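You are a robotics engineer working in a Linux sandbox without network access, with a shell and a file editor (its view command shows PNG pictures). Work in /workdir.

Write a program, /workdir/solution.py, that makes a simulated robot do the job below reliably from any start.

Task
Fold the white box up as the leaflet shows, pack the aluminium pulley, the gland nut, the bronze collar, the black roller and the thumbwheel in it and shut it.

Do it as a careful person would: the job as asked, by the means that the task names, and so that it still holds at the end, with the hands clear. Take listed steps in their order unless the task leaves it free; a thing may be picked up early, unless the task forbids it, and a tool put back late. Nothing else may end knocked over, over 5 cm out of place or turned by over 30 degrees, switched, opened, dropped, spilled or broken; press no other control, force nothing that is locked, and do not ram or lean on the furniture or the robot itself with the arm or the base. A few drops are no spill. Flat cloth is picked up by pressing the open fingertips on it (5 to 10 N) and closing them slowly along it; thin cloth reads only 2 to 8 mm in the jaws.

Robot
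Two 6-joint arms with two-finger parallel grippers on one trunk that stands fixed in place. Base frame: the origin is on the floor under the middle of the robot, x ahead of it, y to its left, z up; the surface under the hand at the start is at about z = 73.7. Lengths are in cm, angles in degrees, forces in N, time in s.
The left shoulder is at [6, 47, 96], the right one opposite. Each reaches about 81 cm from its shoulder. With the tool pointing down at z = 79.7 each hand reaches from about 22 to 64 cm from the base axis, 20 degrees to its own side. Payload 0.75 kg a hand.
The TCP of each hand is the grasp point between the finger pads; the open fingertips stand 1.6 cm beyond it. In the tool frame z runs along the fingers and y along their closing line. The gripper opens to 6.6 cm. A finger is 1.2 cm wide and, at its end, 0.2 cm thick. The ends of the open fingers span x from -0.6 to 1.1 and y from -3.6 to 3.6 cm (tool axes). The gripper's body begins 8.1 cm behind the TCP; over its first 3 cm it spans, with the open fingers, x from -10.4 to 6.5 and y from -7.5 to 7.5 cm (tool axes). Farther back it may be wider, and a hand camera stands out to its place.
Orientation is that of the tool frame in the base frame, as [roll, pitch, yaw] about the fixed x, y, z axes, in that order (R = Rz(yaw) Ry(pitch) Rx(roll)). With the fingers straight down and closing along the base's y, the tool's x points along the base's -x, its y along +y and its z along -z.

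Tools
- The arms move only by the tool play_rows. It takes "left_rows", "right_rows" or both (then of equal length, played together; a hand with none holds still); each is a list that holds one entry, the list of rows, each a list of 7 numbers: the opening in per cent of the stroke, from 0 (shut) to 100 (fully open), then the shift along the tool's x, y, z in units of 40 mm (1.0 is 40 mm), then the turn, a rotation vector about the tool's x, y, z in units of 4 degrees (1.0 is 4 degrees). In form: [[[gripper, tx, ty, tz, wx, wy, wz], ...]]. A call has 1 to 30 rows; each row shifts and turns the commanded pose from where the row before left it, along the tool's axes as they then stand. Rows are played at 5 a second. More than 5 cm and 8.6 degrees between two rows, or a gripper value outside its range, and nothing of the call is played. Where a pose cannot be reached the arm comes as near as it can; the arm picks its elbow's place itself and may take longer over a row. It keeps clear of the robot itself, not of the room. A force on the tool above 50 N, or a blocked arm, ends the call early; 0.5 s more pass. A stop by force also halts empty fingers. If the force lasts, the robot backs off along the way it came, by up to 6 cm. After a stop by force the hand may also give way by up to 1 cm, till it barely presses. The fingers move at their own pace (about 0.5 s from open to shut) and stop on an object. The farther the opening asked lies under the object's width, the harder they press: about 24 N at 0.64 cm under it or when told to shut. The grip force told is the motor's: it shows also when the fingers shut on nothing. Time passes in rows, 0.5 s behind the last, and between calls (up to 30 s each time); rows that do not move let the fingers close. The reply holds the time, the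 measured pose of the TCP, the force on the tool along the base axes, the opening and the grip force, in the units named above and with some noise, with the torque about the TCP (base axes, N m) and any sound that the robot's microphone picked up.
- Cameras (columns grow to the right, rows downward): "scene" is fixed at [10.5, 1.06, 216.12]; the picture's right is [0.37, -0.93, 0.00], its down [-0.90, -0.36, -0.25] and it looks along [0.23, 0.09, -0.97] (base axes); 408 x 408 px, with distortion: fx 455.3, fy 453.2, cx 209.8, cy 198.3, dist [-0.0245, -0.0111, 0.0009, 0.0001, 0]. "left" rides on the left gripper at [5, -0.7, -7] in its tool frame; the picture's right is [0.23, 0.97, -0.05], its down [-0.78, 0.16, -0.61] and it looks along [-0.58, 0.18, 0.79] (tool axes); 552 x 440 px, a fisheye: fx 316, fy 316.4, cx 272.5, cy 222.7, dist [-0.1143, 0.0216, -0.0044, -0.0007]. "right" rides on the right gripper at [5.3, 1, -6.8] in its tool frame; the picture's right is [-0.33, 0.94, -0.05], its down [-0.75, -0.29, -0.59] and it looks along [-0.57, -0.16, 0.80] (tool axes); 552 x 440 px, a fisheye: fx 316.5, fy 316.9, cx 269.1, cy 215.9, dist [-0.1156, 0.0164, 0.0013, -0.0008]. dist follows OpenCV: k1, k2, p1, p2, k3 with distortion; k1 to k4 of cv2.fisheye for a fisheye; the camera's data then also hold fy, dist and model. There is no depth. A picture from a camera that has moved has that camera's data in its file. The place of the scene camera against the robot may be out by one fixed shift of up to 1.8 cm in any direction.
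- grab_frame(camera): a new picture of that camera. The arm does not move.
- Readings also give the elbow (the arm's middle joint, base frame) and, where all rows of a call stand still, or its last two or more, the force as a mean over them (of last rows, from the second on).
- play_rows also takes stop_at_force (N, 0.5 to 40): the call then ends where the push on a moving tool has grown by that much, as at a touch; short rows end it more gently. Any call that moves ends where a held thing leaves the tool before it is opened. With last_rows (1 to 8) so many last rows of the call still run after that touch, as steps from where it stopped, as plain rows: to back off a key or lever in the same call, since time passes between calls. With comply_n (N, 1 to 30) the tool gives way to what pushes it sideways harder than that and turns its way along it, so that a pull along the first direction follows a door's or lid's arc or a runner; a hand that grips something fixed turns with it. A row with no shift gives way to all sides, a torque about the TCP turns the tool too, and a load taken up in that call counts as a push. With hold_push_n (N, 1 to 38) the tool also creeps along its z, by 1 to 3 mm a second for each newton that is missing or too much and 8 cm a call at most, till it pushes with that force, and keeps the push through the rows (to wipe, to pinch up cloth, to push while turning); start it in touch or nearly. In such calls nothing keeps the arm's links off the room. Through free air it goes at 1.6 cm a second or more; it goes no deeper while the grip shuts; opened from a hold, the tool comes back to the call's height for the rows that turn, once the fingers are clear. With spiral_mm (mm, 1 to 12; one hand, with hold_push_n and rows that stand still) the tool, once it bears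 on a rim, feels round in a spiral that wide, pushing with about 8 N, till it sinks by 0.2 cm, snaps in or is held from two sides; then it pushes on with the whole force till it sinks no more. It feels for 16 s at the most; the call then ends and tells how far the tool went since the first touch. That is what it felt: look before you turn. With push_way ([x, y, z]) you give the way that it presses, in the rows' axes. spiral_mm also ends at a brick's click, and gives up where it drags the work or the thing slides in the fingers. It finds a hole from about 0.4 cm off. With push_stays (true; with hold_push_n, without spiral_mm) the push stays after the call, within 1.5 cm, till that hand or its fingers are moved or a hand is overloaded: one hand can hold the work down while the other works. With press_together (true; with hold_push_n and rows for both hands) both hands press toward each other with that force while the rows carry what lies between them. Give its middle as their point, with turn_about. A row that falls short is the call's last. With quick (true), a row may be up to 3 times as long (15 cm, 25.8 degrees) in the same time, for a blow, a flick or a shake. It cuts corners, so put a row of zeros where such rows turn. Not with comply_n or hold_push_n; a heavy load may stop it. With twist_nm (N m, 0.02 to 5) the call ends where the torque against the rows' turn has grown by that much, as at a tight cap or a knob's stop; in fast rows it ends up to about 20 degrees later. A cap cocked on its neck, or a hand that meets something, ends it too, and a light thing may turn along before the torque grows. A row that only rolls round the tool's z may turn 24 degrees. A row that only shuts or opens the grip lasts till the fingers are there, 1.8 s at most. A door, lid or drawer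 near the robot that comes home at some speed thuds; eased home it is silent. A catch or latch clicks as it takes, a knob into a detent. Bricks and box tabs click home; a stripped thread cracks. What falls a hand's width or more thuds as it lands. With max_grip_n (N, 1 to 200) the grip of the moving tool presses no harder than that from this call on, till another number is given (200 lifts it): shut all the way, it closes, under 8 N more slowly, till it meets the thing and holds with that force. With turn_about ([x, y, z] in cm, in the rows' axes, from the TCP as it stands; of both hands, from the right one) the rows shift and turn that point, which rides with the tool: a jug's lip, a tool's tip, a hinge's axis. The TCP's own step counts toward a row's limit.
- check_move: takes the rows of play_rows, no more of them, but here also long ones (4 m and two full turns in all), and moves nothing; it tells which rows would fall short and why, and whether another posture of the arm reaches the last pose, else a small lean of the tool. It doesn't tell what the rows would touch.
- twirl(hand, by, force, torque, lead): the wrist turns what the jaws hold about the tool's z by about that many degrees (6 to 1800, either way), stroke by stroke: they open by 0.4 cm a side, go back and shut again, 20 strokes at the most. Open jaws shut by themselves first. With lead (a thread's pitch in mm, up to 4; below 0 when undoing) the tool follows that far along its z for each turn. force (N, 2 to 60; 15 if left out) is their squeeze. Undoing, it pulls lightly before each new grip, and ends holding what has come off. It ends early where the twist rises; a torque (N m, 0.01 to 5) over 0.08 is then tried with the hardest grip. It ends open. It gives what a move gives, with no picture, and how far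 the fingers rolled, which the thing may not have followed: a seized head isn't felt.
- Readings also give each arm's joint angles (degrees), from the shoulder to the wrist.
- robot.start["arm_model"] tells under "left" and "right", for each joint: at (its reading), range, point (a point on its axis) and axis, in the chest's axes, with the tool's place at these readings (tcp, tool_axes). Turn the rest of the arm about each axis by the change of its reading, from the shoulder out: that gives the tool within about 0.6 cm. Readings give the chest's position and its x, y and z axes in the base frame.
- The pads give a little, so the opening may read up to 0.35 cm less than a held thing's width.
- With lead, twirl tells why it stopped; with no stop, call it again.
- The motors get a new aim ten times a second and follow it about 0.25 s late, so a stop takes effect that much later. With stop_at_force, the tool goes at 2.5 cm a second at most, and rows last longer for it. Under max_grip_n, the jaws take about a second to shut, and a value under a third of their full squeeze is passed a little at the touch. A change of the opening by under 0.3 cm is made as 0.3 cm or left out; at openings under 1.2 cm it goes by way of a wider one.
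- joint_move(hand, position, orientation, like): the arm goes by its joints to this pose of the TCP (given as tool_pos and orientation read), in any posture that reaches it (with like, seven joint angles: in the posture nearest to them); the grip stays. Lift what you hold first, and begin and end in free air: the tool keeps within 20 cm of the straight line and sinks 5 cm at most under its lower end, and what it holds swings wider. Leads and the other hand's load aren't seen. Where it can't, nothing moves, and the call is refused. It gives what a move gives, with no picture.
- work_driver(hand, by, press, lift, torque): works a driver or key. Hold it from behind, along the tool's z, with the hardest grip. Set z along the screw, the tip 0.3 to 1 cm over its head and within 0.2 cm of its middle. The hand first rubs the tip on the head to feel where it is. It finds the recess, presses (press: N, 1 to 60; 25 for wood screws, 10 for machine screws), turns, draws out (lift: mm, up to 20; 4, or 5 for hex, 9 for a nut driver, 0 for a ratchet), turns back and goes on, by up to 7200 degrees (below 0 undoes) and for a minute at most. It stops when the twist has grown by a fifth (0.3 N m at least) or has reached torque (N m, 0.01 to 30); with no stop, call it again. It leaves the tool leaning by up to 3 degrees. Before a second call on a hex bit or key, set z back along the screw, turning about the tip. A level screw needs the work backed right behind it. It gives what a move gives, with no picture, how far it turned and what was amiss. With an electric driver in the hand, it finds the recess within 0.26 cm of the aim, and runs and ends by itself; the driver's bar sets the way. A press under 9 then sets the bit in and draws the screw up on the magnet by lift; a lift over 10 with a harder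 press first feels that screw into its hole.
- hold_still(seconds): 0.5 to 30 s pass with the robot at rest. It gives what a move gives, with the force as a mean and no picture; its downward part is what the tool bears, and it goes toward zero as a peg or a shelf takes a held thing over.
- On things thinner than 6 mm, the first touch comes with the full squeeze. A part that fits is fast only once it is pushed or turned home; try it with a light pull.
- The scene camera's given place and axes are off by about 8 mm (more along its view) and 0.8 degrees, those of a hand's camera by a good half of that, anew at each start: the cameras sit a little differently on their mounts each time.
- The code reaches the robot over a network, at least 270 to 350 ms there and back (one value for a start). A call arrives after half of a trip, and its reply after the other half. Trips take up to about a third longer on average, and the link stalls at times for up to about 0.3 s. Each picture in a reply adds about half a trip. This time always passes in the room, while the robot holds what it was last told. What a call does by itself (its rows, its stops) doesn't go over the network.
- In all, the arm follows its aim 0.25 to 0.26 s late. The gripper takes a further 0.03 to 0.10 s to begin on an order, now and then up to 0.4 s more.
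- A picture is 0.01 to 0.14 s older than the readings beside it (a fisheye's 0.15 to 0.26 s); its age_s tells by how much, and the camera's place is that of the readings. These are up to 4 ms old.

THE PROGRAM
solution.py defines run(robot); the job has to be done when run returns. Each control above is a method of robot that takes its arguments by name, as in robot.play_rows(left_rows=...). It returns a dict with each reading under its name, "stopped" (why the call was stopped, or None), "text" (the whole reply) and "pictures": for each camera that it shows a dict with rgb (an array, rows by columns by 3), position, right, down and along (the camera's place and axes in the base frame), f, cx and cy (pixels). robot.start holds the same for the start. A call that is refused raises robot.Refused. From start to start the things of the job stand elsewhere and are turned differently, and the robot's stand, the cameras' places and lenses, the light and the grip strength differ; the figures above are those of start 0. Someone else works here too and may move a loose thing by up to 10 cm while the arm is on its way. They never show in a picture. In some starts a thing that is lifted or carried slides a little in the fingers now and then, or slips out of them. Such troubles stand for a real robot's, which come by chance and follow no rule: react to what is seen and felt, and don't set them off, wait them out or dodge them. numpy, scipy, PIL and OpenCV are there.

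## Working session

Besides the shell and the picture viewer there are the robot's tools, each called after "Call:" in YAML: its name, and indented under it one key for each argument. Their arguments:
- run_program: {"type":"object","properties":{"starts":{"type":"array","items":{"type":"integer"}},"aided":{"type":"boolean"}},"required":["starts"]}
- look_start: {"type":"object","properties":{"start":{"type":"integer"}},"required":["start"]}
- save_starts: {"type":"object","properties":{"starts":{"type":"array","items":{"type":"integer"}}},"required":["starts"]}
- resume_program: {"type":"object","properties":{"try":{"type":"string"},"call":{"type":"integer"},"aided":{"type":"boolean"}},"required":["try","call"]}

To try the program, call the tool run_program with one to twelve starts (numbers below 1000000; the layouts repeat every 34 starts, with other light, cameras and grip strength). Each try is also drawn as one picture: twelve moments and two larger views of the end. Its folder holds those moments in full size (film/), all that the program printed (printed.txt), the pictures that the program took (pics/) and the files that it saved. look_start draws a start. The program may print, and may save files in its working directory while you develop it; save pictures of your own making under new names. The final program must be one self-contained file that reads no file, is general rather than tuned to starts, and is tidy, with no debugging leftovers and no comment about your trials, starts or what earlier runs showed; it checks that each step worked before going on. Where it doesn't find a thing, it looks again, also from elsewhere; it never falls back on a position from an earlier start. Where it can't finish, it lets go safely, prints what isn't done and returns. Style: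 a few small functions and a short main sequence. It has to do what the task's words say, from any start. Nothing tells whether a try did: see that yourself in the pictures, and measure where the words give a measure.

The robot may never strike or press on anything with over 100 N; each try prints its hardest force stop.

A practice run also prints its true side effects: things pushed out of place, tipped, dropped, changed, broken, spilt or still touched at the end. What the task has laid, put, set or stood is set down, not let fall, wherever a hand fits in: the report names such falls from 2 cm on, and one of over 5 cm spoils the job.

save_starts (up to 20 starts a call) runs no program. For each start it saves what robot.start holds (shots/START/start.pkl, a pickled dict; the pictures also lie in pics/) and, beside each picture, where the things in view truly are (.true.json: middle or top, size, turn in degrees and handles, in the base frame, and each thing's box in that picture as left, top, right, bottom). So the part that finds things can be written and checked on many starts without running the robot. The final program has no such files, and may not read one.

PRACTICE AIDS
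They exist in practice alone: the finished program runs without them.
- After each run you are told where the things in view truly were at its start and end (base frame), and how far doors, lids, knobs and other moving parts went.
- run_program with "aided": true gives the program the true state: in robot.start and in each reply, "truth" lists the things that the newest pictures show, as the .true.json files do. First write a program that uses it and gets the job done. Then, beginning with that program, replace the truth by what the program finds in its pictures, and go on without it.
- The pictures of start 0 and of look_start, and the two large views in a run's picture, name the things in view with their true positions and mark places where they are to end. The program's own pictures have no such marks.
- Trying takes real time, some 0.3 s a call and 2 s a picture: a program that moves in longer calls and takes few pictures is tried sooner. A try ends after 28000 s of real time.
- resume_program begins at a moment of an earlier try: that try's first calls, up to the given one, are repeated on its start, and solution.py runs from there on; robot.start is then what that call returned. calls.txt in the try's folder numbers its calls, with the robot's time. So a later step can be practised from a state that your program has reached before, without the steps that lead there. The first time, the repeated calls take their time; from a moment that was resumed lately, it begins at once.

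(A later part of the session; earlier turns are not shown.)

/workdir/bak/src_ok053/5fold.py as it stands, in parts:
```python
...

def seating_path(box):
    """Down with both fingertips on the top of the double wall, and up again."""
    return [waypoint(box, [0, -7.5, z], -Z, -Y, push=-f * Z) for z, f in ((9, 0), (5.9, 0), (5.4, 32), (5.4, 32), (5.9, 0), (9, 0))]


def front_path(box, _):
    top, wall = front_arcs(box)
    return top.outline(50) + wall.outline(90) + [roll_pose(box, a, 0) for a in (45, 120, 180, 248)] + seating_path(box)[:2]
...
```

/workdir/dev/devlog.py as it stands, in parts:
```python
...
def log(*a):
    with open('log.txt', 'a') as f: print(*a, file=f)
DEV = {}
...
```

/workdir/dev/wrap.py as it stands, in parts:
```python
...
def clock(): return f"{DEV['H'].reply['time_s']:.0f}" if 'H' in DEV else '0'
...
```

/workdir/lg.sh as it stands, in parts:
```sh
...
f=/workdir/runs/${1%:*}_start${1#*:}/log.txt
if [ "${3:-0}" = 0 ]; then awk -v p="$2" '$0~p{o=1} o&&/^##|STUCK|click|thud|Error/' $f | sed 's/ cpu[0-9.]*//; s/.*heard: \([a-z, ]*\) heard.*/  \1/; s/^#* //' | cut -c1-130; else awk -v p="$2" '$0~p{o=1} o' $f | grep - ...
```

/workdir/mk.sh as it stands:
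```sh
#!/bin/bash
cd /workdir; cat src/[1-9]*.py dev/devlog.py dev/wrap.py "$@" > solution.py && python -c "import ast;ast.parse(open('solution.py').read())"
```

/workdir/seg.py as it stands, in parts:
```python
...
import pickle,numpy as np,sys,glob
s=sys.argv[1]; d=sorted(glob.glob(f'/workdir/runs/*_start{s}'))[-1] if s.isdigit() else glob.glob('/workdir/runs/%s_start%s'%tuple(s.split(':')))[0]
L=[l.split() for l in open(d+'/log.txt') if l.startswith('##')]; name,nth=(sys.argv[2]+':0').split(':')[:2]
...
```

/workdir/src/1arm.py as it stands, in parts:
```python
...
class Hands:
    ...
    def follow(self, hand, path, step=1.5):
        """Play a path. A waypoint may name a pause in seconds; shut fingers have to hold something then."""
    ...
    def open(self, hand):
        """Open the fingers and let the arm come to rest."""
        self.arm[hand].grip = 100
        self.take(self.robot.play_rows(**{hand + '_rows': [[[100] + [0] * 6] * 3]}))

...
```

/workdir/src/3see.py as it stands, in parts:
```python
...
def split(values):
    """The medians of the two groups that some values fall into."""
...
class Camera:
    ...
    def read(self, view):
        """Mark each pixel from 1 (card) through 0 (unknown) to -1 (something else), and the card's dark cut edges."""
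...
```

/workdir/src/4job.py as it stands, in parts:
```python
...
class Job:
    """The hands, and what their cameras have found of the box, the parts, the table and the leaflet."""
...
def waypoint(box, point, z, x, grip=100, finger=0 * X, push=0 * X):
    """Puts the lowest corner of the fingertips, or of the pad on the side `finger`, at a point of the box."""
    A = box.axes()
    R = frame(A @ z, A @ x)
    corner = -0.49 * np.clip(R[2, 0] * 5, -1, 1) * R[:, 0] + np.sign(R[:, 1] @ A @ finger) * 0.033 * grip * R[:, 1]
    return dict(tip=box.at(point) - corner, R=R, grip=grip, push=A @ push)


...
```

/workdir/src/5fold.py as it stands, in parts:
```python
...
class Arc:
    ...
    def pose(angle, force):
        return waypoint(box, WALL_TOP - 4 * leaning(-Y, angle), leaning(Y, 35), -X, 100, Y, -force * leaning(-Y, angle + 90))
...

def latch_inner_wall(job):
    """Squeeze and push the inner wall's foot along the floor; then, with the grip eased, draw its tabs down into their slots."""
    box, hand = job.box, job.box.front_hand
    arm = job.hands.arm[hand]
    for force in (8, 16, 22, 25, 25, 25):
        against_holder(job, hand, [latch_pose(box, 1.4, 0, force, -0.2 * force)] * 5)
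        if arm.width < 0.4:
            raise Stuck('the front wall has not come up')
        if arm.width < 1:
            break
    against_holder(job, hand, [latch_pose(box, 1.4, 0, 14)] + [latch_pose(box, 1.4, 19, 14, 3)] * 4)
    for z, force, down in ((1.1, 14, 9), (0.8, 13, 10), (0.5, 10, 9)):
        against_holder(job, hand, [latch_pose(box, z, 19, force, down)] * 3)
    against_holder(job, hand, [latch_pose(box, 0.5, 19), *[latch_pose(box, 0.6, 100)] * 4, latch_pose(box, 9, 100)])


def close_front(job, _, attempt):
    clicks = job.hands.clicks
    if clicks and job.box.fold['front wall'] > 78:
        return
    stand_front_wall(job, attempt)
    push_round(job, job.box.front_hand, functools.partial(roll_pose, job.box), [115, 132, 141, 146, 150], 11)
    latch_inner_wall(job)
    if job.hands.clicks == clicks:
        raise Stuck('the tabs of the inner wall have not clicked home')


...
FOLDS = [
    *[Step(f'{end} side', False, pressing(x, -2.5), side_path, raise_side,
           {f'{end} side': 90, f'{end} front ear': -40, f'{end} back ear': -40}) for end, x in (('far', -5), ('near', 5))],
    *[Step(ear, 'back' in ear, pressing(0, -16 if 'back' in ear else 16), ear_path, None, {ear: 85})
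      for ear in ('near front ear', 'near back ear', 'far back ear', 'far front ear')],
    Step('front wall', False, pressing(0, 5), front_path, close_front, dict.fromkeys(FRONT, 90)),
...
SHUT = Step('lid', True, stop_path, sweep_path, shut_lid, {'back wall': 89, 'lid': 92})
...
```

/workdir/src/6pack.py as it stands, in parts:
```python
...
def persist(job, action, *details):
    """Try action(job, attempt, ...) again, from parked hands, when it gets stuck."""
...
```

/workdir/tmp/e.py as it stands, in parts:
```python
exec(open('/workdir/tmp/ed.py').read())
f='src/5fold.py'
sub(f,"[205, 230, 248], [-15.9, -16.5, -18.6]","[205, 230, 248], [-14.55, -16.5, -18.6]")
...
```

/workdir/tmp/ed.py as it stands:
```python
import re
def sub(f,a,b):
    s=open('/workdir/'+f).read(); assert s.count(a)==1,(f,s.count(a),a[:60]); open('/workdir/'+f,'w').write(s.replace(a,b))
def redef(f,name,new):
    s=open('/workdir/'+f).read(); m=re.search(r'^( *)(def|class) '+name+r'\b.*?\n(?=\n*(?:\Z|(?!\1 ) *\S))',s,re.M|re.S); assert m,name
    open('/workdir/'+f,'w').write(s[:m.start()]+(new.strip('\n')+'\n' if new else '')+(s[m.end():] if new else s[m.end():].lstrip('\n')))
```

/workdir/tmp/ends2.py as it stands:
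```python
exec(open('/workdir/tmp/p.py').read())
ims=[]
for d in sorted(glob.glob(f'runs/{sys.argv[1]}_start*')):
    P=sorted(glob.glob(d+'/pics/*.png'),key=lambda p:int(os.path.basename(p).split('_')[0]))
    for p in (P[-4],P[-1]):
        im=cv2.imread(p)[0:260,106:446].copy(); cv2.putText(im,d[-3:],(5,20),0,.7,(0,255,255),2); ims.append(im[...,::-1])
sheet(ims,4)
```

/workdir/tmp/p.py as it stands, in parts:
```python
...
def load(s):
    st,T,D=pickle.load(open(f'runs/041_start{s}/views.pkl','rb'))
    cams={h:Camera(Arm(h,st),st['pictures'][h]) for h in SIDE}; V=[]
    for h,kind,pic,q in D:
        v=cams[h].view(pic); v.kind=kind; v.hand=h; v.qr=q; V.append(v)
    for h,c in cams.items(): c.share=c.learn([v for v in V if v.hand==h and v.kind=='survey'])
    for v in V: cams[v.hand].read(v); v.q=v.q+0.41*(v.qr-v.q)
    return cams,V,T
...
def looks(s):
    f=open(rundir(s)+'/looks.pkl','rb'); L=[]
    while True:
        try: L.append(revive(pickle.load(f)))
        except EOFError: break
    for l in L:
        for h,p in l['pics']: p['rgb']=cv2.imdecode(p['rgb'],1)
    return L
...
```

View /workdir/tmp/v.png

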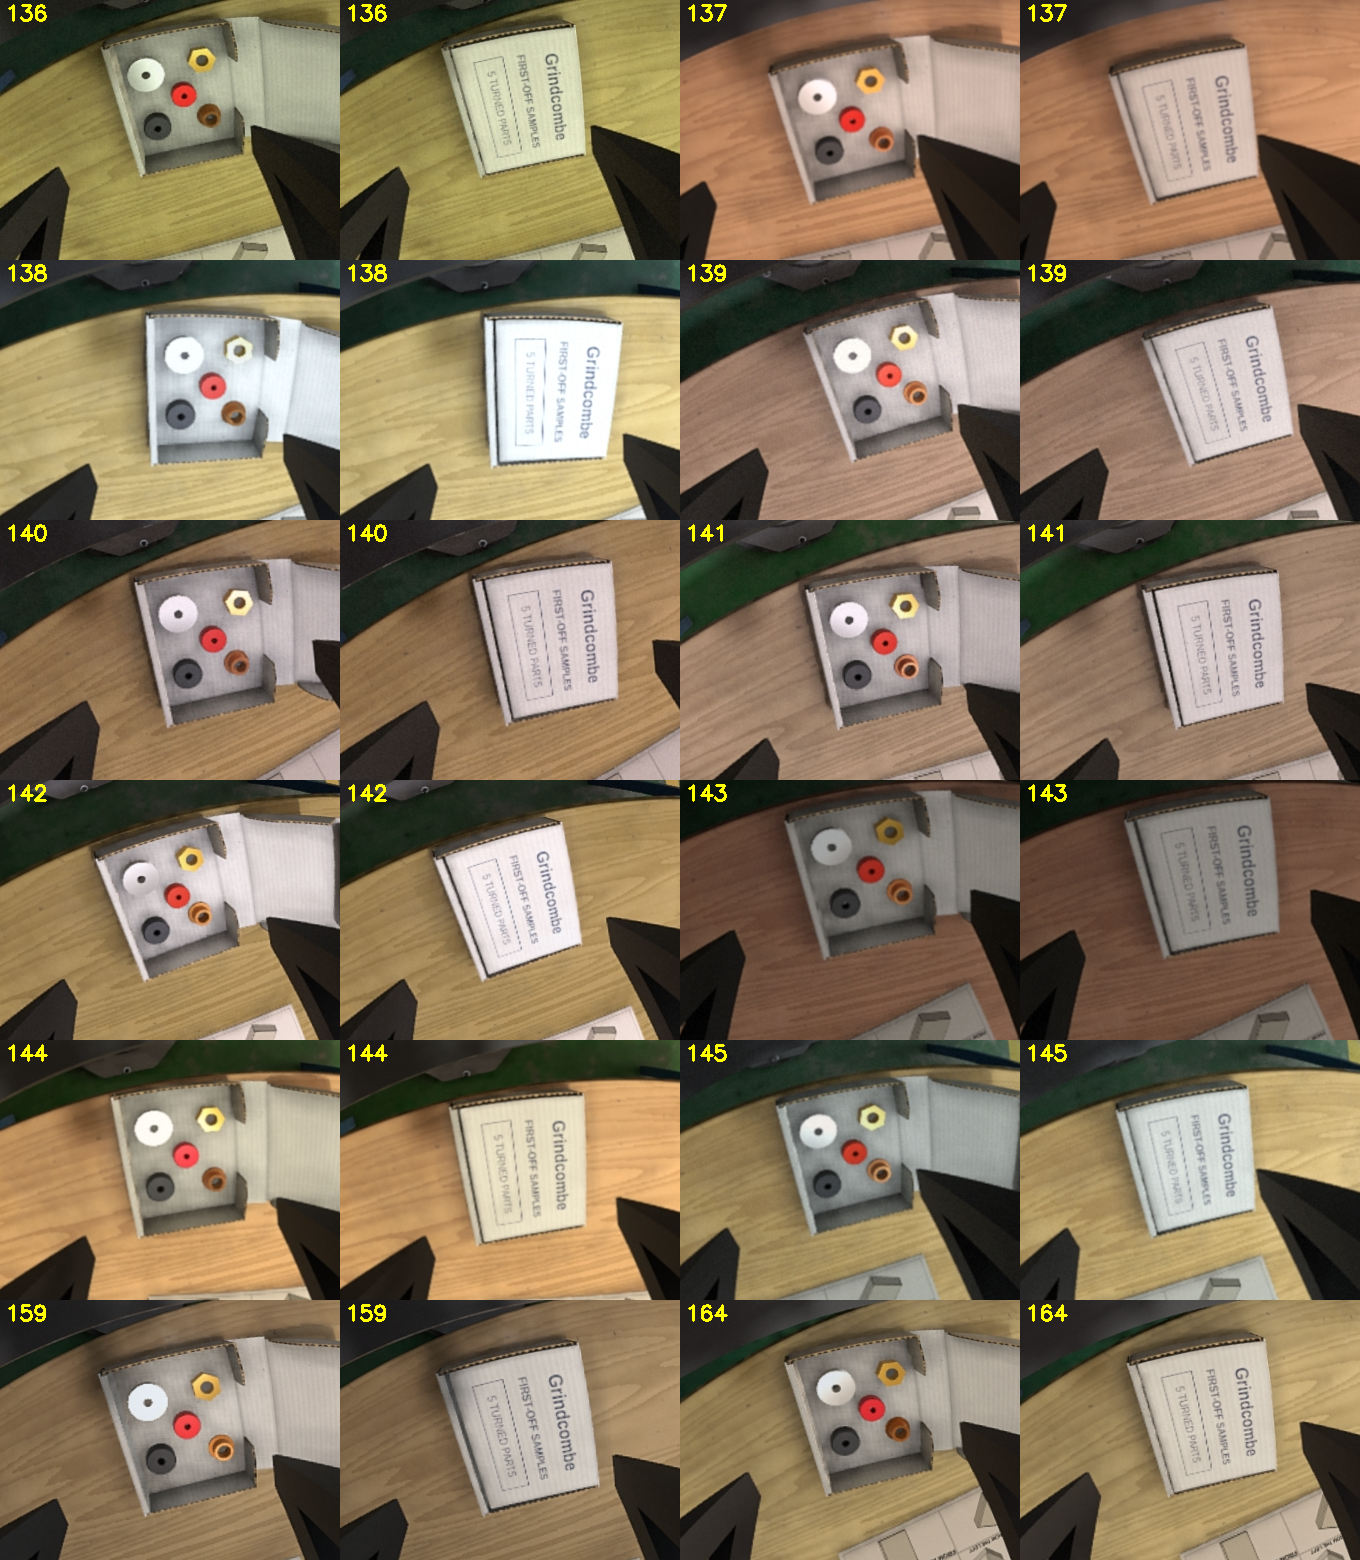

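```bash
cd /workdir && cat > tmp/lat.py <<'E'
import sys,glob,re
for run in sys.argv[1:]:
  for d in sorted(glob.glob(f'/workdir/runs/{run}_start*')):
    t=open(d+'/log.txt').read()
    if 'STEP front wall' not in t: continue
    t=t.split('STEP front wall',1)[1].split('STEP back wall')[0]
    for att in t.split('glance')[1:]:
        out=[]
        for l in att.split('\n'):
            for m in re.finditer(r'[lr]\[(\S+) (\S+) (\S+)\] e\[.*?\] F\[(\S+) (\S+) (\S+)\] w(\S+)',l):
                x,y,z,fx,fy,fz,w=map(float,m.groups())
                if y<-5 and w<3: out.append(f'{w}@{z}({abs(fy):.0f},{fz:.0f})')
            if 'click,' in l or 'heard' in l: out.append('CLICK')
            if 'STUCK' in l: out.append('X')
            if ' look ' in l: out.append(' '.join(re.findall(r'[FTI]=\d+',l)))
        print(d[-3:],' '.join(out).replace('F=90 T=90 I=90',''))
E
python tmp/lat.py 063 064
```

```text
124 0.8@1.2(14,-10) 1.5@1.2(22,-7) CLICK 1.4@0.8(14,10) 1.4@0.4(8,9) 
125 1.9@1.6(21,-8) 1.4@1.7(29,-10) 0.8@1.7(29,-10) 1.2@1.6(0,-1) X F=88 T=93 I=90
125 CLICK 1.5@1.1(21,-9) 1.4@0.6(4,11) 
126 1.8@1.6(16,-8) 0.8@1.6(22,-9) 1.5@1.5(16,-5) CLICK 1.4@1.1(13,12) 1.4@0.8(9,13) 
127 2.1@1.5(20,-13) 1.9@1.7(27,-10) 1.7@1.8(30,-9) 1.5@1.6(28,-8) X F=56 T=23 I=111
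127 0.9@1.3(16,-5) 1.5@1.2(18,-7) 1.4@0.9(7,13) CLICK 1.4@0.6(6,9) 
128 0.8@1.5(19,-8) 1.5@1.4(21,-4) CLICK 1.5@1.1(12,13) 1.4@0.8(11,11) 
129 0.8@1.2(18,-11) 1.4@1.2(18,-7) 1.4@0.8(4,8) CLICK 1.3@0.4(2,7) 1.3@0.1(1,8) 
131 2.1@1.5(20,-9) 1.8@1.8(26,-11) 1.5@1.9(35,-10) 1.5@1.8(25,-7) 1.5@1.6(11,10) X F=88 T=88 I=76
131 0.8@0.9(21,-16) 1.4@0.9(23,-10) 1.3@0.5(11,10) CLICK 
132 1.4@1.5(22,-5) CLICK 1.4@1.2(8,16) 1.4@0.7(6,12) 
133 0.8@1.5(16,-7) 1.4@1.4(22,-5) 1.4@0.8(8,5) 1.4@0.6(10,7) 1.4@0.2(11,7) CLICK 
134 0.8@1.3(17,-8) 1.4@1.3(14,-5) 1.4@0.9(8,9) CLICK 1.4@0.5(8,9) 1.3@0.1(11,7) 
135 1.9@1.5(20,-9) 1.8@1.7(24,-7) 1.5@1.7(30,-10) 1.4@1.5(16,-4) 1.4@1.2(9,12) CLICK 1.4@0.9(6,11) 1.4@0.4(8,9) 
136 2.2@1.4(23,-12) 2.1@1.6(31,-12) 1.8@1.6(34,-11) 1.5@1.6(13,-5) 1.5@1.3(6,11) X F=90 T=75 I=88
136 1.5@1.1(23,-6) 1.4@1.0(15,8) 1.4@0.6(13,8) 1.4@0.3(12,7) X F=88 T=87 I=86
136 1.5@1.1(19,-8) 1.5@0.9(11,8) 1.5@0.6(8,9) CLICK 1.4@0.3(7,9) 
137 2.0@1.6(25,-12) 1.9@1.7(30,-11) 1.7@1.7(22,-6) X F=56 T=82 I=89
137 1.7@1.3(19,-9) 1.4@1.5(25,-12) 0.9@1.4(31,-11) 1.5@1.4(20,-6) CLICK 1.4@0.9(8,13) 
138 2.1@1.4(20,-6) 1.7@1.6(26,-7) 0.8@1.5(28,-5) 1.6@1.4(12,-5) CLICK 1.5@0.8(8,11) 1.4@0.4(10,8) 
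139 2.2@1.4(22,-8) 1.7@1.5(28,-9) 0.8@1.4(30,-6) 1.5@1.4(5,-1) 1.4@1.1(10,8) 1.4@0.8(12,9) 1.4@0.3(4,6) X F=89 T=82 I=90
139 1.5@1.1(23,-8) 1.5@0.7(12,10) CLICK 1.4@0.4(8,7) 
140 0.8@1.3(13,-9) 1.4@1.3(22,-6) CLICK 1.4@0.8(6,10) 1.3@0.4(3,8) 
141 0.8@1.5(14,-7) 1.4@1.3(17,-7) CLICK 1.4@0.9(7,13) 1.4@0.6(5,12) 
142 0.8@1.3(18,-9) 1.4@1.3(22,-4) CLICK 1.4@0.8(11,12) 1.3@0.4(9,10) 
143 0.8@1.4(15,-7) 1.4@1.3(20,-5) CLICK 1.4@0.8(7,12) 1.4@0.5(8,11) 
144 2.1@1.4(24,-12) 1.9@1.5(34,-10) 1.6@1.5(17,-7) 1.6@1.3(16,14) X F=52 T=84 I=90
144 0.9@1.2(16,-4) 1.4@1.2(24,-6) 1.4@0.9(8,11) 1.3@0.3(12,8) X F=90 T=104 I=89
144 0.8@1.1(20,-6) 1.4@1.1(23,-6) 1.4@0.7(13,10) CLICK 1.4@0.4(8,9) 
145 2.0@1.7(18,-8) 1.8@1.8(31,-8) 1.6@1.8(18,-4) X F=55 T=118 I=58
145 0.8@1.2(19,-12) 1.2@1.1(5,1) X F=90 T=90 I=84
145 CLICK 1.4@1.1(18,-10) 1.4@0.9(9,14) 1.4@0.5(3,12) 
159 0.8@1.5(13,-8) 1.6@1.5(18,-7) 1.5@1.2(16,8) CLICK 1.6@0.7(6,8) 1.5@0.4(6,7) 
164 1.9@1.4(22,-11) 1.7@1.5(25,-11) 1.2@1.4(26,-12) 0.8@1.4(29,-11) 1.6@1.4(11,-3) 1.5@1.2(8,10) 1.5@0.8(6,10) 1.4@0.3(2,8) X F=90 T=85 I=88
164 0.8@1.1(19,-6) 1.6@1.2(16,-7) 1.6@0.9(6,9) 1.6@0.7(12,9) 1.5@0.3(9,7) X F=90 T=84 I=88
164 0.8@1.2(19,-6) 1.6@1.2(18,-5) 1.6@1.0(6,10) 1.6@0.7(7,10) CLICK 1.5@0.4(10,8) 
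```

```bash
cd /workdir && cat tmp/r6.py | head -20; cat dev/devlog.py | head -70; grep -B12 -A3 "STUCK stopped" runs/064_start145/log.txt | cut -c1-200
```

```text
import sys,glob,re,pickle,numpy as np
def recs(d):
    f=open(d+'/rec.pkl','rb'); R=[]
    while True:
        try: R.append(pickle.load(f))
        except EOFError: return R
for d in sorted(glob.glob(f'/workdir/runs/{sys.argv[1]}_start*')):
    L=open(d+'/log.txt').read().split('\n'); i=[k for k,l in enumerate(L) if 'STEP front' in l]
    if not i: continue
    t0=float(L[i[0]].split()[1]); t1=[float(l.split()[1]) for l in L[i[0]+1:] if l.startswith('###')][0]
    clicks=[float(l.split()[0]) for l in L if 'heard: click' in l]
    o=[]; prev=None
    for r in recs(d):
        if not t0<r['t']<t1: continue
        h='right' if abs(r['truth']['box'][3])<90 else 'left'; a=r[h]; T=r['truth']; s=lambda T:f"{T['F']:.0f}/{T['T']:.0f}/{T['I']:.0f}"
        c='C' if any(abs(r['t']-x)<.6 for x in clicks) else ''
        if a['w']<3.3:
            if prev[h]['w']>=3.3: o.append('\n   '+s(prev['truth'])+' |')
            x=f"{s(T)}w{a['w']:.2f}"+c
            if x[:-1]!=o[-1][:-1]: o.append(x)

import pickle
np.set_printoptions(precision=2, suppress=True, linewidth=220)
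SHORT = {'left side': 'Ls', 'right side': 'Rs', 'left front ear': 'Lfe', 'right front ear': 'Rfe', 'left back ear': 'Lbe', 'right back ear': 'Rbe', 'front wall': 'F', 'wall top': 'T', 'inner wall': 'I', 'back wall': 'B', 'lid': 'Lid', 'left lid wing': 'Lw', 'right lid wing': 'Rw', 'lid flap': 'Fl'}
TRUTH = {}
NCALL = [0]
def log(*a):
    with open('log.txt', 'a') as f: print(*a, file=f)
DEV = {}
PIV = {'Ls': (-10.15, 0), 'Rs': (10.15, 0), 'F': (0, -8.15), 'B': (0, 8.15)}
def truth(reply):
    P, yaws, b = [], [], None
    for t in reply.get('truth') or []:
        n = t['name']
        if n == 'white box': b = t; P.append((0, 0, *t['centre'][:2])); yaws.append(t['yaw'])
        elif n[10:] in SHORT:
            k = SHORT[n[10:]]; TRUTH[k] = t['now']
            if k in PIV: P.append((*PIV[k], *t['pivot'][:2]))
            if k == 'Lid' and abs(TRUTH.get('B', 0)) < 2: P.append((0, 13.26, *t['pivot'][:2]))
            if k == 'Fl' and abs(TRUTH.get('B', 0)) + abs(TRUTH.get('Lid', 0)) < 2: P.append((0, 28.58, *t['pivot'][:2]))
        elif 'white' not in n: DEV[n] = t
    if b:
        P = np.array(P); u = (P[:, 0] + 1j * P[:, 1]) * np.exp(1j * np.radians(b['yaw'])); v = P[:, 2] + 1j * P[:, 3]
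        d = np.angle(np.sum(np.conj(u - u.mean()) * (v - v.mean())) + 33); c = v.mean() - u.mean() * np.exp(1j * d)
        TRUTH['box'] = (round(float(c.real), 1), round(float(c.imag), 1), b['centre'][2], round(float(b['yaw'] + np.degrees(d)), 1), b['tilt'])
    return ' '.join(f'{k}={v}' if k == 'box' else f'{k}={round(v)}' for k, v in TRUTH.items() )
LAST = ['']
ORIGIN = np.zeros(3)
def vec(v, d=2): return '[' + ' '.join(f'{x:.{d}f}' for x in v) + ']'
def dev_reply(H, r):
    DEV['H'] = H
    extra = [l[:130] for l in r['text'].split('\n') if not l.startswith(('left_', 'right_', 'chest', 'time_s', 'left joints', 'right joints'))]
    extra += [f'{k}={r[k]}' for k in r if k not in ('text','truth','stopped','pictures','time_s','arm_model') and not k.startswith(('left', 'right', 'chest'))]
    extra = [e for e in extra if e.strip() and 'stops so far' not in e]
    t = truth(r); parts = []
    for h, a in H.arm.items():
        p = a.pose()[0]
        if np.linalg.norm(p - getattr(a, 'shown', 0)) > 0.15:
            parts.append(f"{h[0]}{vec((p-DEV['box'].middle)@DEV['box'].axes() if 'box' in DEV else p,1)} e{vec(p-a.goal[0])} F{vec(a.force,0)} w{a.width:.1f}"); a.shown = p; a.shown_goal = a.goal
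    if not DEV.get('quiet') or extra or r['stopped']: log(f"{r['time_s']:.0f}", *parts, ' '.join(w for w in t.replace(', ', ',').split() if w not in LAST[0].replace(', ', ',').split()), r['stopped'] or '', *extra); LAST[0] = t
    with open('rec.pkl', 'ab') as f:
        pickle.dump(dict(t=r['time_s'], truth=dict(TRUTH), **{h: dict(q=a.q, cmd=a.command, aim=a.aim, lean=a.lean.copy(), push=a.push, pose=a.pose(), goal=a.goal, F=a.force, M=r[h + '_wrist_torque'], w=a.width, gf=r[h + '_grip_force']) for h, a in H.arm.items()}), f)
def dev_way(hand, to, ways, cost):
    if cost(ways[0]) >= 6 and DEV.get('dry'):
        c = [cost(w) for w in ways]; log('   way', hand, vec(DEV['H'].arm[hand].goal[0], 0), vec(to['tip'], 0), f'{c[0]:.0f} -> #{np.argmin(c)} {min(c):.0f}')
## 784 glance p60 box[35.4 -4.1 11.2] F=55 T=118 I=58 cpu0.1 
787 r[0.2 -16.1 10.9] e[0.16 0.17 -0.19] F[11 5 -4] w6.6  
790 r[0.1 -8.3 4.2] e[0.01 0.29 0.11] F[-8 -6 4] w6.6  
792 r[0.0 -6.8 5.0] e[0.01 0.12 -0.03] F[0 -3 -8] w6.6  
793 r[0.0 -5.8 5.4] e[0.05 -0.07 -0.03] F[-8 -10 6] w6.6  
795 r[0.1 -6.7 4.6] e[0.05 0.27 0.11] F[2 -1 6] w3.7  
797 r[0.2 -7.7 3.1] e[0.18 0.12 0.23] F[-4 -1 9] w3.8  
798 r[0.2 -8.5 1.8] e[0.37 -0.80 -0.27] F[-7 -3 9] w3.7  
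799 r[0.2 -8.3 1.3] e[0.35 -0.67 -0.19] F[-8 -6 6] w3.7  
800 r[0.2 -8.2 1.0] e[0.32 -0.50 -0.11] F[-7 -7 5] w3.7  
802 l[0.1 4.5 0.5] e[0.03 -0.13 0.06] F[-3 -2 25] w3.3 r[-0.1 -7.9 1.2] e[-0.05 -0.07 -0.22] F[8 19 -12] w0.8  
804 r[-0.1 -8.1 1.1] e[-0.01 -0.31 -0.30] F[-4 -5 1] w1.2  stopped in row 4 (left hand): the force on the tool passed its limit at 50 N (the readings are from after the stop); the commanded pose is no
   STUCK stopped in row 4 (left hand): the force on the tool passed its limit at 50 N (the readings are from after the stop); the commanded pose is now the measured one
806  
807 r[-1.2 -9.0 10.6] e[0.26 0.24 -0.32] F[9 9 -3] w6.6  
809 r[-14.6 -37.5 31.0] e[0.34 0.09 0.20] F[7 2 3] w6.6  
```

```bash
cd /workdir && cat mkx.py; echo ----; cat dev/y0.py; echo ----; cat dev/y4.py; echo ----; cat tmp/r7.py; echo ---; cat dev/wrap.py; for s in 164 139 144 136 137 145; do python tmp/r7.py 064:$s 'front wall'; done
```

```text
# mkx.py EXPERIMENT_FILE STARTS... : dev build that skips the survey by using saved calibrations
import sys,pickle,glob,base64,zlib,subprocess,numpy as np
D={}
for s in sys.argv[2:]:
    s,_,t=s.partition('@')
    for d in sorted(glob.glob(f'/workdir/runs/*_start{s}'))[::-1]:
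        try: l=pickle.load(open(d+'/looks.pkl','rb'))
        except Exception: continue
        if l['kind']=='survey': break
    for c in l['camera'].values(): c['clear']=c['clear'].astype(np.uint8)
    D[s]=dict(state=l['state'],camera=l['camera'],frames=l['frames'],things=l['things'])
blob=base64.b85encode(zlib.compress(pickle.dumps(D)))
open('/workdir/tmp/blob.py','w').write(f'''
import base64, zlib
SAVED = pickle.loads(zlib.decompress(base64.b85decode({blob!r})))
def revive(o):
    if isinstance(o, dict):
        d = {{k: revive(v) for k, v in o.items() if k != '__class__'}}
        if '__class__' in o: c = globals()[o['__class__']]; x = c.__new__(c); x.__dict__.update(d); return x
        return d
    return type(o)(revive(v) for v in o) if isinstance(o, (list, tuple)) else o
def restore(robot):
    job = Job(robot); truth(robot.grab_frame(camera='scene'))
    DEV['start'] = s = min(SAVED, key=lambda s: min(np.abs(np.subtract(t['centre'], DEV[n]['centre'])).sum() for n, t in SAVED[s]['things'].items() if n in DEV))
    l = revive(SAVED[s]); job.__dict__.update(l['state']); job.done = set(); DEV['frames'] = l['frames']
    for h, c in l['camera'].items():
        a = job.hands.arm[h]; a.offset, a.tilt, a.shift = c.arm.offset, c.arm.tilt, c.arm.shift; a.goal = a.pose(); c.arm = a; c.clear = c.clear.astype(np.float32)
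    job.camera = l['camera']
    if hasattr(job.table, 'hull'): job.table = Area(job.table.hull[:, 0])
    for step in FOLDS[:FIRST]: TRUTH.update({{true_names(job.box)[n]: a for n, a in step.result.items()}})
    see(job)
    job.parts.update({{n: np.r_[mine(DEV[n]['centre'])[:2], job.ground] for n in PARTS if n in DEV}})
    DEV['H'] = job.hands; log('## 0 survey z', job.box.middle[2])
    return job
def see(job):
    truth(job.robot.grab_frame(camera='scene')); truth(job.robot.start); truth(job.robot.grab_frame(camera='left')); truth(job.robot.grab_frame(camera='right'))
    DEV['box'] = job.box = job.box.moved(mine(TRUTH['box'], TRUTH['box'][3]), {{n: TRUTH.get(k, 0) * (abs(TRUTH.get(k, 0)) > 1.5) for n, k in true_names(job.box).items()}})
def run(robot):
    try: experiment(restore(robot))
    except Exception: log('## CRASH', traceback.format_exc()); print(traceback.format_exc()[-120:])
    log('###', clock(), 'END')
''')
subprocess.run(['/workdir/mk.sh','dev/cheat.py','tmp/blob.py',sys.argv[1]])
----
def note(job, hand, label, *keys):
    a, b = job.hands.arm[hand], job.box; p, R = a.pose(); A = b.axes()
    o = job.hands.arm[OTHER[hand]]
    log('@', label, 'at', vec(b.local(p)), 'e', vec((p - a.goal[0]) @ A), 'push', vec(a.push @ A, 0), 'F', vec(a.force @ A, 0), f'w{a.width:.1f}', 'h', vec(b.local(o.pose()[0])[:2], 1), *[f'{k}={TRUTH[k]:.0f}' for k in keys])
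def press(job, hand, push):
    arm = job.hands.arm[hand]; arm.goal, arm.aim = arm.pose(), arm.q
    against_holder(job, hand, [dict(push=job.box.axes() @ push)])
----
def experiment(job):
    steps = FOLDS + [SHUT]
    for i in range(FIRST, len(FOLDS)):
        persist(job, fold, *steps[i:])
        if i == LAST_STEP: return
    if FIRST < 12:
        persist(job, make_room, [(packing_paths, {}), plan_of(SHUT)])
        for name in PARTS:
            persist(job, pack, name)
    job.done |= set(PARTS)
    persist(job, fold, SHUT)
ATTEMPTS = 2
FIRST, LAST_STEP = 7, 99
----
# r7.py RUN:START STEPNAME : the call at which a step begins
import sys,glob
r,s=sys.argv[1].split(':'); d=f'/workdir/runs/{r}_start{s}'
t=[float(l.split()[1]) for l in open(d+'/log.txt') if 'STEP '+sys.argv[2] in l][0]
print(d[14:],t,[l.split()[0] for l in open(d+'/calls.txt') if l[0].isdigit() and float(l.split()[1])<=t+0.6][-1])
---

import sys, time, traceback
def clock(): return f"{DEV['H'].reply['time_s']:.0f}" if 'H' in DEV else '0'
def true_names(box):
    a, b = ('near', 'far') if box.way > 0 else ('far', 'near')
    return {n.replace('lid wing', 'wing').replace('lid flap', 'flap').replace('left', a).replace('right', b): k for n, k in SHORT.items()}
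def mine(p, yaw=0):
    t, m = DEV['frames']; d = m[2] - np.radians(t[3])
    return np.r_[m[:2] + turn(Z, d)[:2, :2] @ (np.array(p[:2]) - t[:2]), np.radians(yaw) + d]
def compare(job):
    b = DEV['box'] = job.box; o = 'box' + vec(b.place() * [1, 1, 57.3], 1)
    if 'frames' in DEV:
        e = b.place() - mine(TRUTH['box'], TRUTH['box'][3]); e[2] = (np.degrees(e[2]) + 180) % 360 - 180
        o += ' err' + vec(e, 1)
    return o + ' ' + ' '.join(f"{k}={b.fold[n]:.0f}" + (f"/{TRUTH[k]:.0f}" if k in TRUTH else '') for n, k in true_names(b).items()
                              if abs(b.fold[n] - TRUTH.get(k, b.fold[n])) > 7 or n in DEV.get('panels', ()) or n in ('back wall', 'lid') and b.fold[n])
def wrap(owner, name, before=None, after=None):
    f = owner[name] if isinstance(owner, dict) else getattr(owner, name)
    def g(*a, **k):
        if before: before(*a, **k)
        t = time.process_time(); r = f(*a, **k); DEV['cpu'] = f'cpu{time.process_time() - t:.1f}'
        if after: after(r, *a, **k)
        return r
    if isinstance(owner, dict): owner[name] = g
    else: setattr(owner, name, g)
def dev_picture(self, hand):
    r = self.robot.grab_frame(camera=hand); truth(r); DEV['pic'] = DEV.get('pic', 0) + 1
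    DEV.setdefault('pics', []).append((hand, r['pictures'][hand]))
    return r['pictures'][hand]
Job.picture = dev_picture
def save(kind, job, **more):
    if DEV.get('dry'): return
    state = {k: v for k, v in job.__dict__.items() if k not in ('robot', 'hands', 'camera')}
    pics = [(h, dict(p, rgb=cv2.imencode('.png', p['rgb'])[1])) for h, p in DEV.pop('pics', [])]
    with open('looks.pkl', 'ab') as f:
        pickle.dump(plain(dict(kind=kind, t=clock(), state=state, pics=pics, truth=dict(TRUTH), things={n: DEV[n] for n in PARTS if n in DEV}, frames=DEV.get('frames'), **more)), f)
def plain(o):
    if isinstance(o, dict): return {k: plain(v) for k, v in o.items()}
    if isinstance(o, (list, tuple)): return type(o)(plain(v) for v in o)
    if type(o).__name__ in ('Box', 'Leaflet', 'Area', 'Camera', 'Arm', 'View'): return {'__class__': type(o).__name__, **plain({k: v for k, v in o.__dict__.items() if not (type(o).__name__ == 'View' and np.ndim(v) > 1 and len(v) > 9)})}
    return o
def after_survey(r, job, *a):
    if 'box' in TRUTH:
        truth(job.robot.grab_frame(camera='scene')); DEV['frames'] = TRUTH['box'], job.box.place()
    log('##', clock(), 'survey', compare(job), TRUTH.get('box'), f'z {job.box.middle[2]:.2f} rms {np.median(np.abs(DEV.get("miss", [[0]])[0])):.2f}', 'leaf', vec(job.leaflet.foot, 0), DEV['cpu'], *[part(job, n) for n in job.parts])
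    save('survey', job, camera=job.camera)
def part(job, n):
    return n.split()[-1] + vec(job.parts[n][:2], 0) + ('e' + vec(job.parts[n][:2] - mine(DEV[n]['centre'])[:2], 1) if 'frames' in DEV and n in DEV else '')
def before_look(job, *a, **k): DEV['before'] = job.box.moved(job.box.place()); DEV['quiet'] = 1
def after_look(kind):
    def f(r, job, *a, **k):
        DEV['quiet'] = DEV.get('dry'); log('##', clock(), kind, f"p{DEV.get('pic')}", compare(job), DEV['cpu'], DEV.pop('note', '')); save(kind, job, before=DEV['before'], args=a)
    return f
def after_part(r, job, n, *a):
    log('##', clock(), 'part', part(job, n) if n in job.parts else n, DEV['cpu'], DEV.pop('note', '')); save('part', job, name=n)
def before_step(job, attempt, step, *a):
    DEV['panels'] = [n for n in step.result if 'ear' not in n or 'ear' in step.name]
    if not attempt: log('###', clock(), 'STEP', step.name)
G = globals()
wrap(Job, 'survey', lambda job, *a: DEV.update(quiet=1), after_survey)
wrap(Job, 'look', before_look, after_look('look'))
wrap(Job, 'glance', before_look, after_look('glance'))
wrap(Job, 'find_part', None, after_part)
wrap(G, 'fold', before_step)
wrap(G, 'pack', lambda job, attempt, name: attempt or log('###', clock(), 'STEP', name.split()[-1].upper()))
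wrap(G, 'slide_box', lambda job, place: log('##', clock(), 'slide', vec(place * [1, 1, 57.3], 1), f"room {DEV['room'].min():.1f}"))
wrap(G, 'move_part', lambda job, hand, name, path: log('##', clock(), 'move', name, hand, vec(path[0]['tip'], 0), vec(path[-1]['tip'], 0), f"tilt {np.degrees(np.arccos(-path[0]['R'][2, 2])):.0f}"))
real_run = run
def run(robot):
    truth(robot.start)
    try: real_run(robot)
    except Exception: log('## CRASH', traceback.format_exc()); print(traceback.format_exc()[-600:])
    log('###', clock(), 'END')
064_start164 658.0 316
064_start139 589.0 290
064_start144 652.0 314
064_start136 601.0 295
064_start137 592.0 292
064_start145 663.0 318
```

```bash
cd /workdir && cat > mky.py <<'E'
# mky.py EXPERIMENT_FILE STEP RUN:START... : dev build that goes on from the program's own state before a step (no truth needed)
import sys,pickle,base64,zlib,subprocess,numpy as np
D=[]
for s in sys.argv[3:]:
    d='/workdir/runs/%s_start%s'%tuple(s.split(':')); t=[float(l.split()[1]) for l in open(d+'/log.txt') if 'STEP '+sys.argv[2] in l][0]
    f=open(d+'/looks.pkl','rb'); first=l=pickle.load(f)
    while float(l['t'])<=t: last=l; l=pickle.load(f)
    for c in first['camera'].values(): c['clear']=c['clear'].astype(np.uint8)
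    D.append(dict(state=last['state'],camera=first['camera']))
blob=base64.b85encode(zlib.compress(pickle.dumps(D)))
open('/workdir/tmp/blob.py','w').write(f'''
import base64, zlib
SAVED = pickle.loads(zlib.decompress(base64.b85decode({blob!r})))
def revive(o):
    if isinstance(o, dict):
        d = {{k: revive(v) for k, v in o.items() if k != '__class__'}}
        if '__class__' in o: c = globals()[o['__class__']]; x = c.__new__(c); x.__dict__.update(d); return x
        return d
    return type(o)(revive(v) for v in o) if isinstance(o, (list, tuple)) else o
def restore(robot):
    job = Job(robot)
    l = min(revive(SAVED), key=lambda l: sum(np.abs(np.subtract(c.mount.focal + c.mount.centre, job.camera[h].mount.focal + job.camera[h].mount.centre)).sum() for h, c in l['camera'].items()))
    job.__dict__.update(l['state'])
    for h, c in l['camera'].items():
        a = job.hands.arm[h]; a.offset, a.tilt, a.shift = c.arm.offset, c.arm.tilt, c.arm.shift; a.goal = a.pose(); c.arm = a; c.clear = c.clear.astype(np.float32)
    job.camera = l['camera']; DEV['H'] = job.hands; DEV['box'] = job.box
    return job
def run(robot):
    try: experiment(restore(robot))
    except Exception: log('## CRASH', traceback.format_exc()); print(traceback.format_exc()[-120:])
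    log('###', clock(), 'END')
''')
subprocess.run(['/workdir/mk.sh','tmp/blob.py',sys.argv[1]])
E
cat > dev/y11.py <<'E'
def experiment(job):
    persist(job, fold, *(FOLDS + [SHUT])[6:])
E
cd tmp && cat > e1.py <<'E'
from ed import *
sub('src/5fold.py','''def close_front(job, _, attempt):''','''def seating_path(box):
    """The shut fingertips press on the inner edge of the wall's top."""
    return [waypoint(box, [0, -7.6, z], -Z, 0.7 * Y - X, 0, push=-force * Z)
            for z, force in ((9, 0), (6, 0), (5.3, 0), *[(5.3, 26)] * 3, (5.3, 0), (9, 0))]


def close_front(job, _, attempt):''')
sub('src/5fold.py','''    latch_inner_wall(job)
    if job.hands.clicks == clicks:
''','''    latch_inner_wall(job)
    if job.hands.clicks == clicks:
        job.hands.follow(job.box.front_hand, seating_path(job.box))
    if job.hands.clicks == clicks:
''')
E
python e1.py; cd ..; python mky.py dev/y11.py 'front wall' 064:164 064:139 064:144 064:136 064:137 064:145 063:127 063:131
```

```text
(no output)
```

Call:
resume_program:
  try: "064_start164"
  call: 316
  aided: true

```text
start 164: the program ran to its end; ended at 842 s after 91 calls; force stops 0; side effects: none; picture: runs/065_start164/film.png
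truly, at the start (base frame, cm): white box middle [37.4, 3.2, 73.5], turned 35.0 degrees; aluminium pulley middle [31.1, 38.6, 74.3], turned -122.0 degrees; white box inside top [37.3, 3.3, 73.7], turned 35.0 degrees; gland nut middle [39.9, 38.4, 74.3], turned 97.0 degrees; bronze collar middle [26.8, -18.7, 74.4], turned 15.0 degrees; black roller middle [34.0, -29.8, 74.3], turned 106.0 degrees; thumbwheel middle [57.3, -29.4, 74.2], turned 80.0 degrees; white box left front ear middle [33.2, -12.9, 73.5], turned to -0.0 degrees (shut 90.0, open 0.0); white box left side middle [27.0, -4.1, 73.5], turned to 0.0 degrees (shut 90.0, open 0.0); white box back wall middle [31.2, 11.9, 73.5], turned to -0.0 degrees (shut 90.0, open 0.0); white box front wall middle [43.6, -5.6, 73.5], turned to -0.0 degrees (shut 90.0, open 0.0); white box wall top middle [45.2, -8.0, 73.5], turned to -0.0 degrees (shut 90.0, open 0.0); white box lid middle [25.3, 20.3, 73.5], turned to -0.0 degrees (shut 90.0, open 0.0); white box inner wall middle [46.9, -10.3, 73.5], turned to -0.0 degrees (shut 90.0, open 0.0); white box right back ear middle [41.6, 19.2, 73.5], turned to 0.0 degrees (shut 90.0, open 0.0); white box right lid wing middle [34.7, 27.3, 73.5], turned to 0.0 degrees (shut 90.0, open 0.0)
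truly, at the end (base frame, cm): white box middle [35.8, -4.4, 73.5], turned 10.0 degrees; aluminium pulley middle [31.1, 38.6, 74.3], turned -122.0 degrees; white box inside top [35.8, -4.2, 73.7], turned 10.0 degrees; gland nut middle [39.9, 38.4, 74.3], turned 97.0 degrees; bronze collar middle [42.0, -42.3, 74.4], turned -99.0 degrees; black roller middle [33.8, -42.2, 74.3], turned 84.0 degrees; thumbwheel middle [57.3, -29.4, 74.2], turned 80.0 degrees; white box lid flap middle [30.6, 25.8, 73.5], turned to 0.0 degrees (shut 90.0, open 0.0); white box lid middle [32.3, 16.2, 73.5], turned to -0.0 degrees (shut 90.0, open 0.0); white box wall top middle [37.2, -12.2, 78.6], turned to 91.7 degrees (shut 90.0, open 0.0); white box right lid wing middle [43.7, 18.5, 73.5], turned to 0.1 degrees (shut 90.0, open 0.0); white box left lid wing middle [20.7, 14.5, 73.5], turned to 0.1 degrees (shut 90.0, open 0.0); white box front wall middle [37.2, -12.5, 76.1], turned to 89.4 degrees (shut 90.0, open 0.0); white box inner wall middle [37.1, -11.8, 76.1], turned to 87.5 degrees (shut 90.0, open 0.0)
truly, parts that move: white box left front ear turns from 90 (shut) to 0 (open) degrees: -0 at the start, -78.3 to 157.2 on the way, 89.6 at the end; white box left side turns from 90 (shut) to 0 (open) degrees: 0 at the start, 0 to 161.1 on the way, 90.6 at the end; white box back wall turns from 90 (shut) to 0 (open) degrees: -0 at the start, -0.5 to 0.9 on the way, -0 at the end; white box front wall turns from 90 (shut) to 0 (open) degrees: -0 at the start, -1.1 to 90.6 on the way, 89.4 at the end; white box wall top turns from 90 (shut) to 0 (open) degrees: -0 at the start, -0.3 to 97 on the way, 91.7 at the end; white box lid turns from 90 (shut) to 0 (open) degrees: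 -0 at the start, -0 to 1.2 on the way, -0 at the end; white box inner wall turns from 90 (shut) to 0 (open) degrees: -0 at the start, -0 to 109.8 on the way, 87.5 at the end; white box right back ear turns from 90 (shut) to 0 (open) degrees: 0 at the start, -77.5 to 158.5 on the way, 84.7 at the end
```

```bash
cd /workdir && python tmp/lat.py 065; grep -v '^[0-9]* *$' runs/065_start164/log.txt | sed -n '18,90p' | sed 's/box=([^)]*)//' | cut -c1-130
```

```text
164 2.3@1.3(19,-11) 2.1@1.5(33,-12) 1.9@1.5(30,-11) 1.7@1.3(20,-7) X F=53 T=89 I=86
164 1.4@1.2(18,-8) 0.8@1.2(18,-6) 1.6@1.2(17,-6) 1.6@1.0(8,10) 1.6@0.8(8,11) 1.5@0.4(8,9) 0.0@9.0(1,-5) CLICK 0.0@30.8(2,4) 
704 r[-0.1 -9.3 5.4] e[-0.08 0.01 0.11] F[-8 -10 8] w3.6 I=37 T=8 
705 I=41 T=10 
706 r[-0.1 -9.1 5.2] e[-0.06 -0.05 -0.01] F[-9 -12 13] w3.6 I=47 T=13 F=91 Rfe=91 
707 I=50 Lfe=91 T=15 
708 r[-0.1 -8.9 5.1] e[-0.08 -0.15 0.01] F[-4 -8 17] w3.7 I=52 Lfe=92 T=18 Rfe=92 
710 I=53 T=22  
711 r[-0.1 -8.7 4.7] e[-0.09 -0.11 -0.17] F[-4 -4 18] w3.8 T=34 
712 r[-0.1 -8.6 4.3] e[-0.06 -0.08 -0.38] F[-3 -2 17] w3.9 Lfe=91 T=54 F=90 
714 r[-0.1 -8.8 3.5] e[-0.01 -0.44 -0.67] F[-6 2 18] w3.9 Lfe=90 T=90 F=89 Rs=89 Rfe=91 
716 r[0.1 -8.2 2.7] e[0.18 -0.35 -0.17] F[-5 -5 8] w3.7 I=56 T=96 Rs=90 Rfe=90 
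718 r[0.2 -8.1 1.9] e[0.27 -0.45 -0.12] F[-6 -5 7] w3.7 I=61 T=97 
719 r[0.2 -7.9 1.3] e[0.25 -0.30 -0.16] F[-6 -4 4] w3.7 I=63 T=96 
720 r[0.2 -7.8 1.2] e[0.26 -0.11 0.12] F[-7 -6 6] w3.7  
722 r[0.1 -7.3 1.3] e[0.02 0.50 -0.07] F[5 19 -11] w2.3 I=65 T=95  
724 I=67 T=94  B=1 
726 r[0.1 -7.3 1.5] e[-0.00 0.48 0.08] F[5 33 -12] w2.1 I=72 T=90  
728 l[0.0 4.7 0.4] e[-0.04 -0.10 -0.03] F[0 -10 22] w3.3 I=78 T=86  
730 r[0.1 -7.5 1.5] e[0.04 0.36 0.06] F[1 30 -11] w1.9 I=82 T=83 
732 I=87 T=80 
734 r[0.1 -7.6 1.3] e[0.06 0.20 -0.06] F[2 20 -7] w1.7 I=91 T=78  B=0 
736 I=92 T=77  
738 I=93 
742 r[0.1 -7.8 9.0] e[0.07 -0.03 -0.02] F[0 -1 -5] w6.6 T=76 
748 I=92 T=77 
   STUCK the tabs of the inner wall have not clicked home
750 r[0.1 -7.7 9.2] e[0.13 -0.04 0.15] F[1 0 -4] w6.6 I=55 Lfe=87 T=56 F=52 Rfe=87 
752 r[-1.5 -9.0 17.9] e[-0.03 -0.10 -0.73] F[-1 -1 -6] w6.6  Ls=90 
754 r[-14.8 -37.7 30.7] e[0.41 0.16 0.19] F[7 3 4] w6.6  
755 l[-0.7 9.2 8.8] e[0.02 -0.35 -0.29] F[5 -7 -6] w3.3  Lbe=85 
758 l[1.1 48.5 30.7] e[0.34 -0.22 0.17] F[7 -1 3] w3.3  
## 772 look p5 box[36.0 -4.1 10.1] F=53/52 T=89/56 I=86/55 cpu2.8 
777 l[0.0 4.9 10.7] e[0.00 0.24 0.43] F[-6 7 4] w6.6  
780 l[0.0 4.8 0.4] e[-0.02 0.16 -0.10] F[-6 9 28] w3.3  
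## 784 glance p6 box[36.0 -4.1 10.1] F=53/52 T=89/56 I=86/55 cpu0.1 
786 r[0.4 -16.0 11.9] e[0.38 0.35 0.75] F[2 1 4] w6.6  
789 r[0.1 -8.6 4.1] e[0.08 -0.07 0.02] F[-7 -6 4] w6.6 Lfe=88 T=57 F=58 Rfe=88 
791 r[-0.1 -7.0 5.0] e[-0.06 -0.04 -0.05] F[-2 -3 -8] w6.6 T=56 F=67 
793 r[-0.0 -5.9 5.4] e[-0.02 -0.17 0.00] F[-8 -11 4] w6.6 Lfe=89 F=87 Rfe=89 
794 r[0.0 -6.8 4.6] e[0.03 0.08 0.08] F[1 -1 5] w3.6 Lfe=90 F=90 Rfe=90 
796 r[0.1 -7.9 2.9] e[0.10 -0.03 0.06] F[-7 -3 10] w3.7 I=93 Lfe=89 T=51 F=86 Rfe=89 
798 r[0.1 -8.6 1.4] e[0.27 -0.97 -0.58] F[-8 -5 5] w3.7 I=95 Lfe=90 T=75 F=89 Rfe=90 
799 r[0.1 -8.5 1.2] e[0.29 -0.87 -0.35] F[-8 -9 3] w3.6  
800 r[0.1 -7.9 1.0] e[0.11 -0.20 -0.04] F[-6 -8 3] w3.6  
802 r[0.0 -7.7 1.2] e[0.01 0.15 -0.24] F[7 18 -8] w1.4 I=101 T=72  
805 r[0.0 -7.9 1.2] e[0.04 -0.10 -0.16] F[-2 18 -6] w0.8 I=110 T=70 F=90  
807 r[0.1 -8.3 1.2] e[0.15 -0.44 -0.20] F[0 17 -6] w1.6 I=108 T=72  
809 r[0.1 -8.3 1.0] e[0.22 -0.42 -0.11] F[-7 8 10] w1.6 I=106 T=74 
810 r[0.1 -8.3 0.8] e[0.21 -0.42 -0.05] F[-3 8 11] w1.6 I=104 T=77 
812 r[0.2 -8.2 0.4] e[0.23 -0.37 -0.11] F[-3 8 9] w1.5 I=102 T=79 
815 r[0.3 -8.1 9.1] e[0.35 -0.19 0.08] F[0 -0 -6] w6.6 I=100 
821 r[0.1 -7.7 9.0] e[0.17 -0.10 0.00] F[1 -1 -5] w0.0 I=88 T=92 F=89   heard: click, click heard=click, click
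824 r[-14.4 -37.7 30.8] e[0.38 0.15 0.23] F[6 2 4] w0.0  Ls=91 
827 l[0.1 4.7 10.5] e[0.08 -0.07 0.13] F[-1 2 -7] w3.3  
## 842 look p8 box[36.1 -4.2 9.8] F=90/89 T=90/92 I=90/88 cpu0.2 
### 842 END
```

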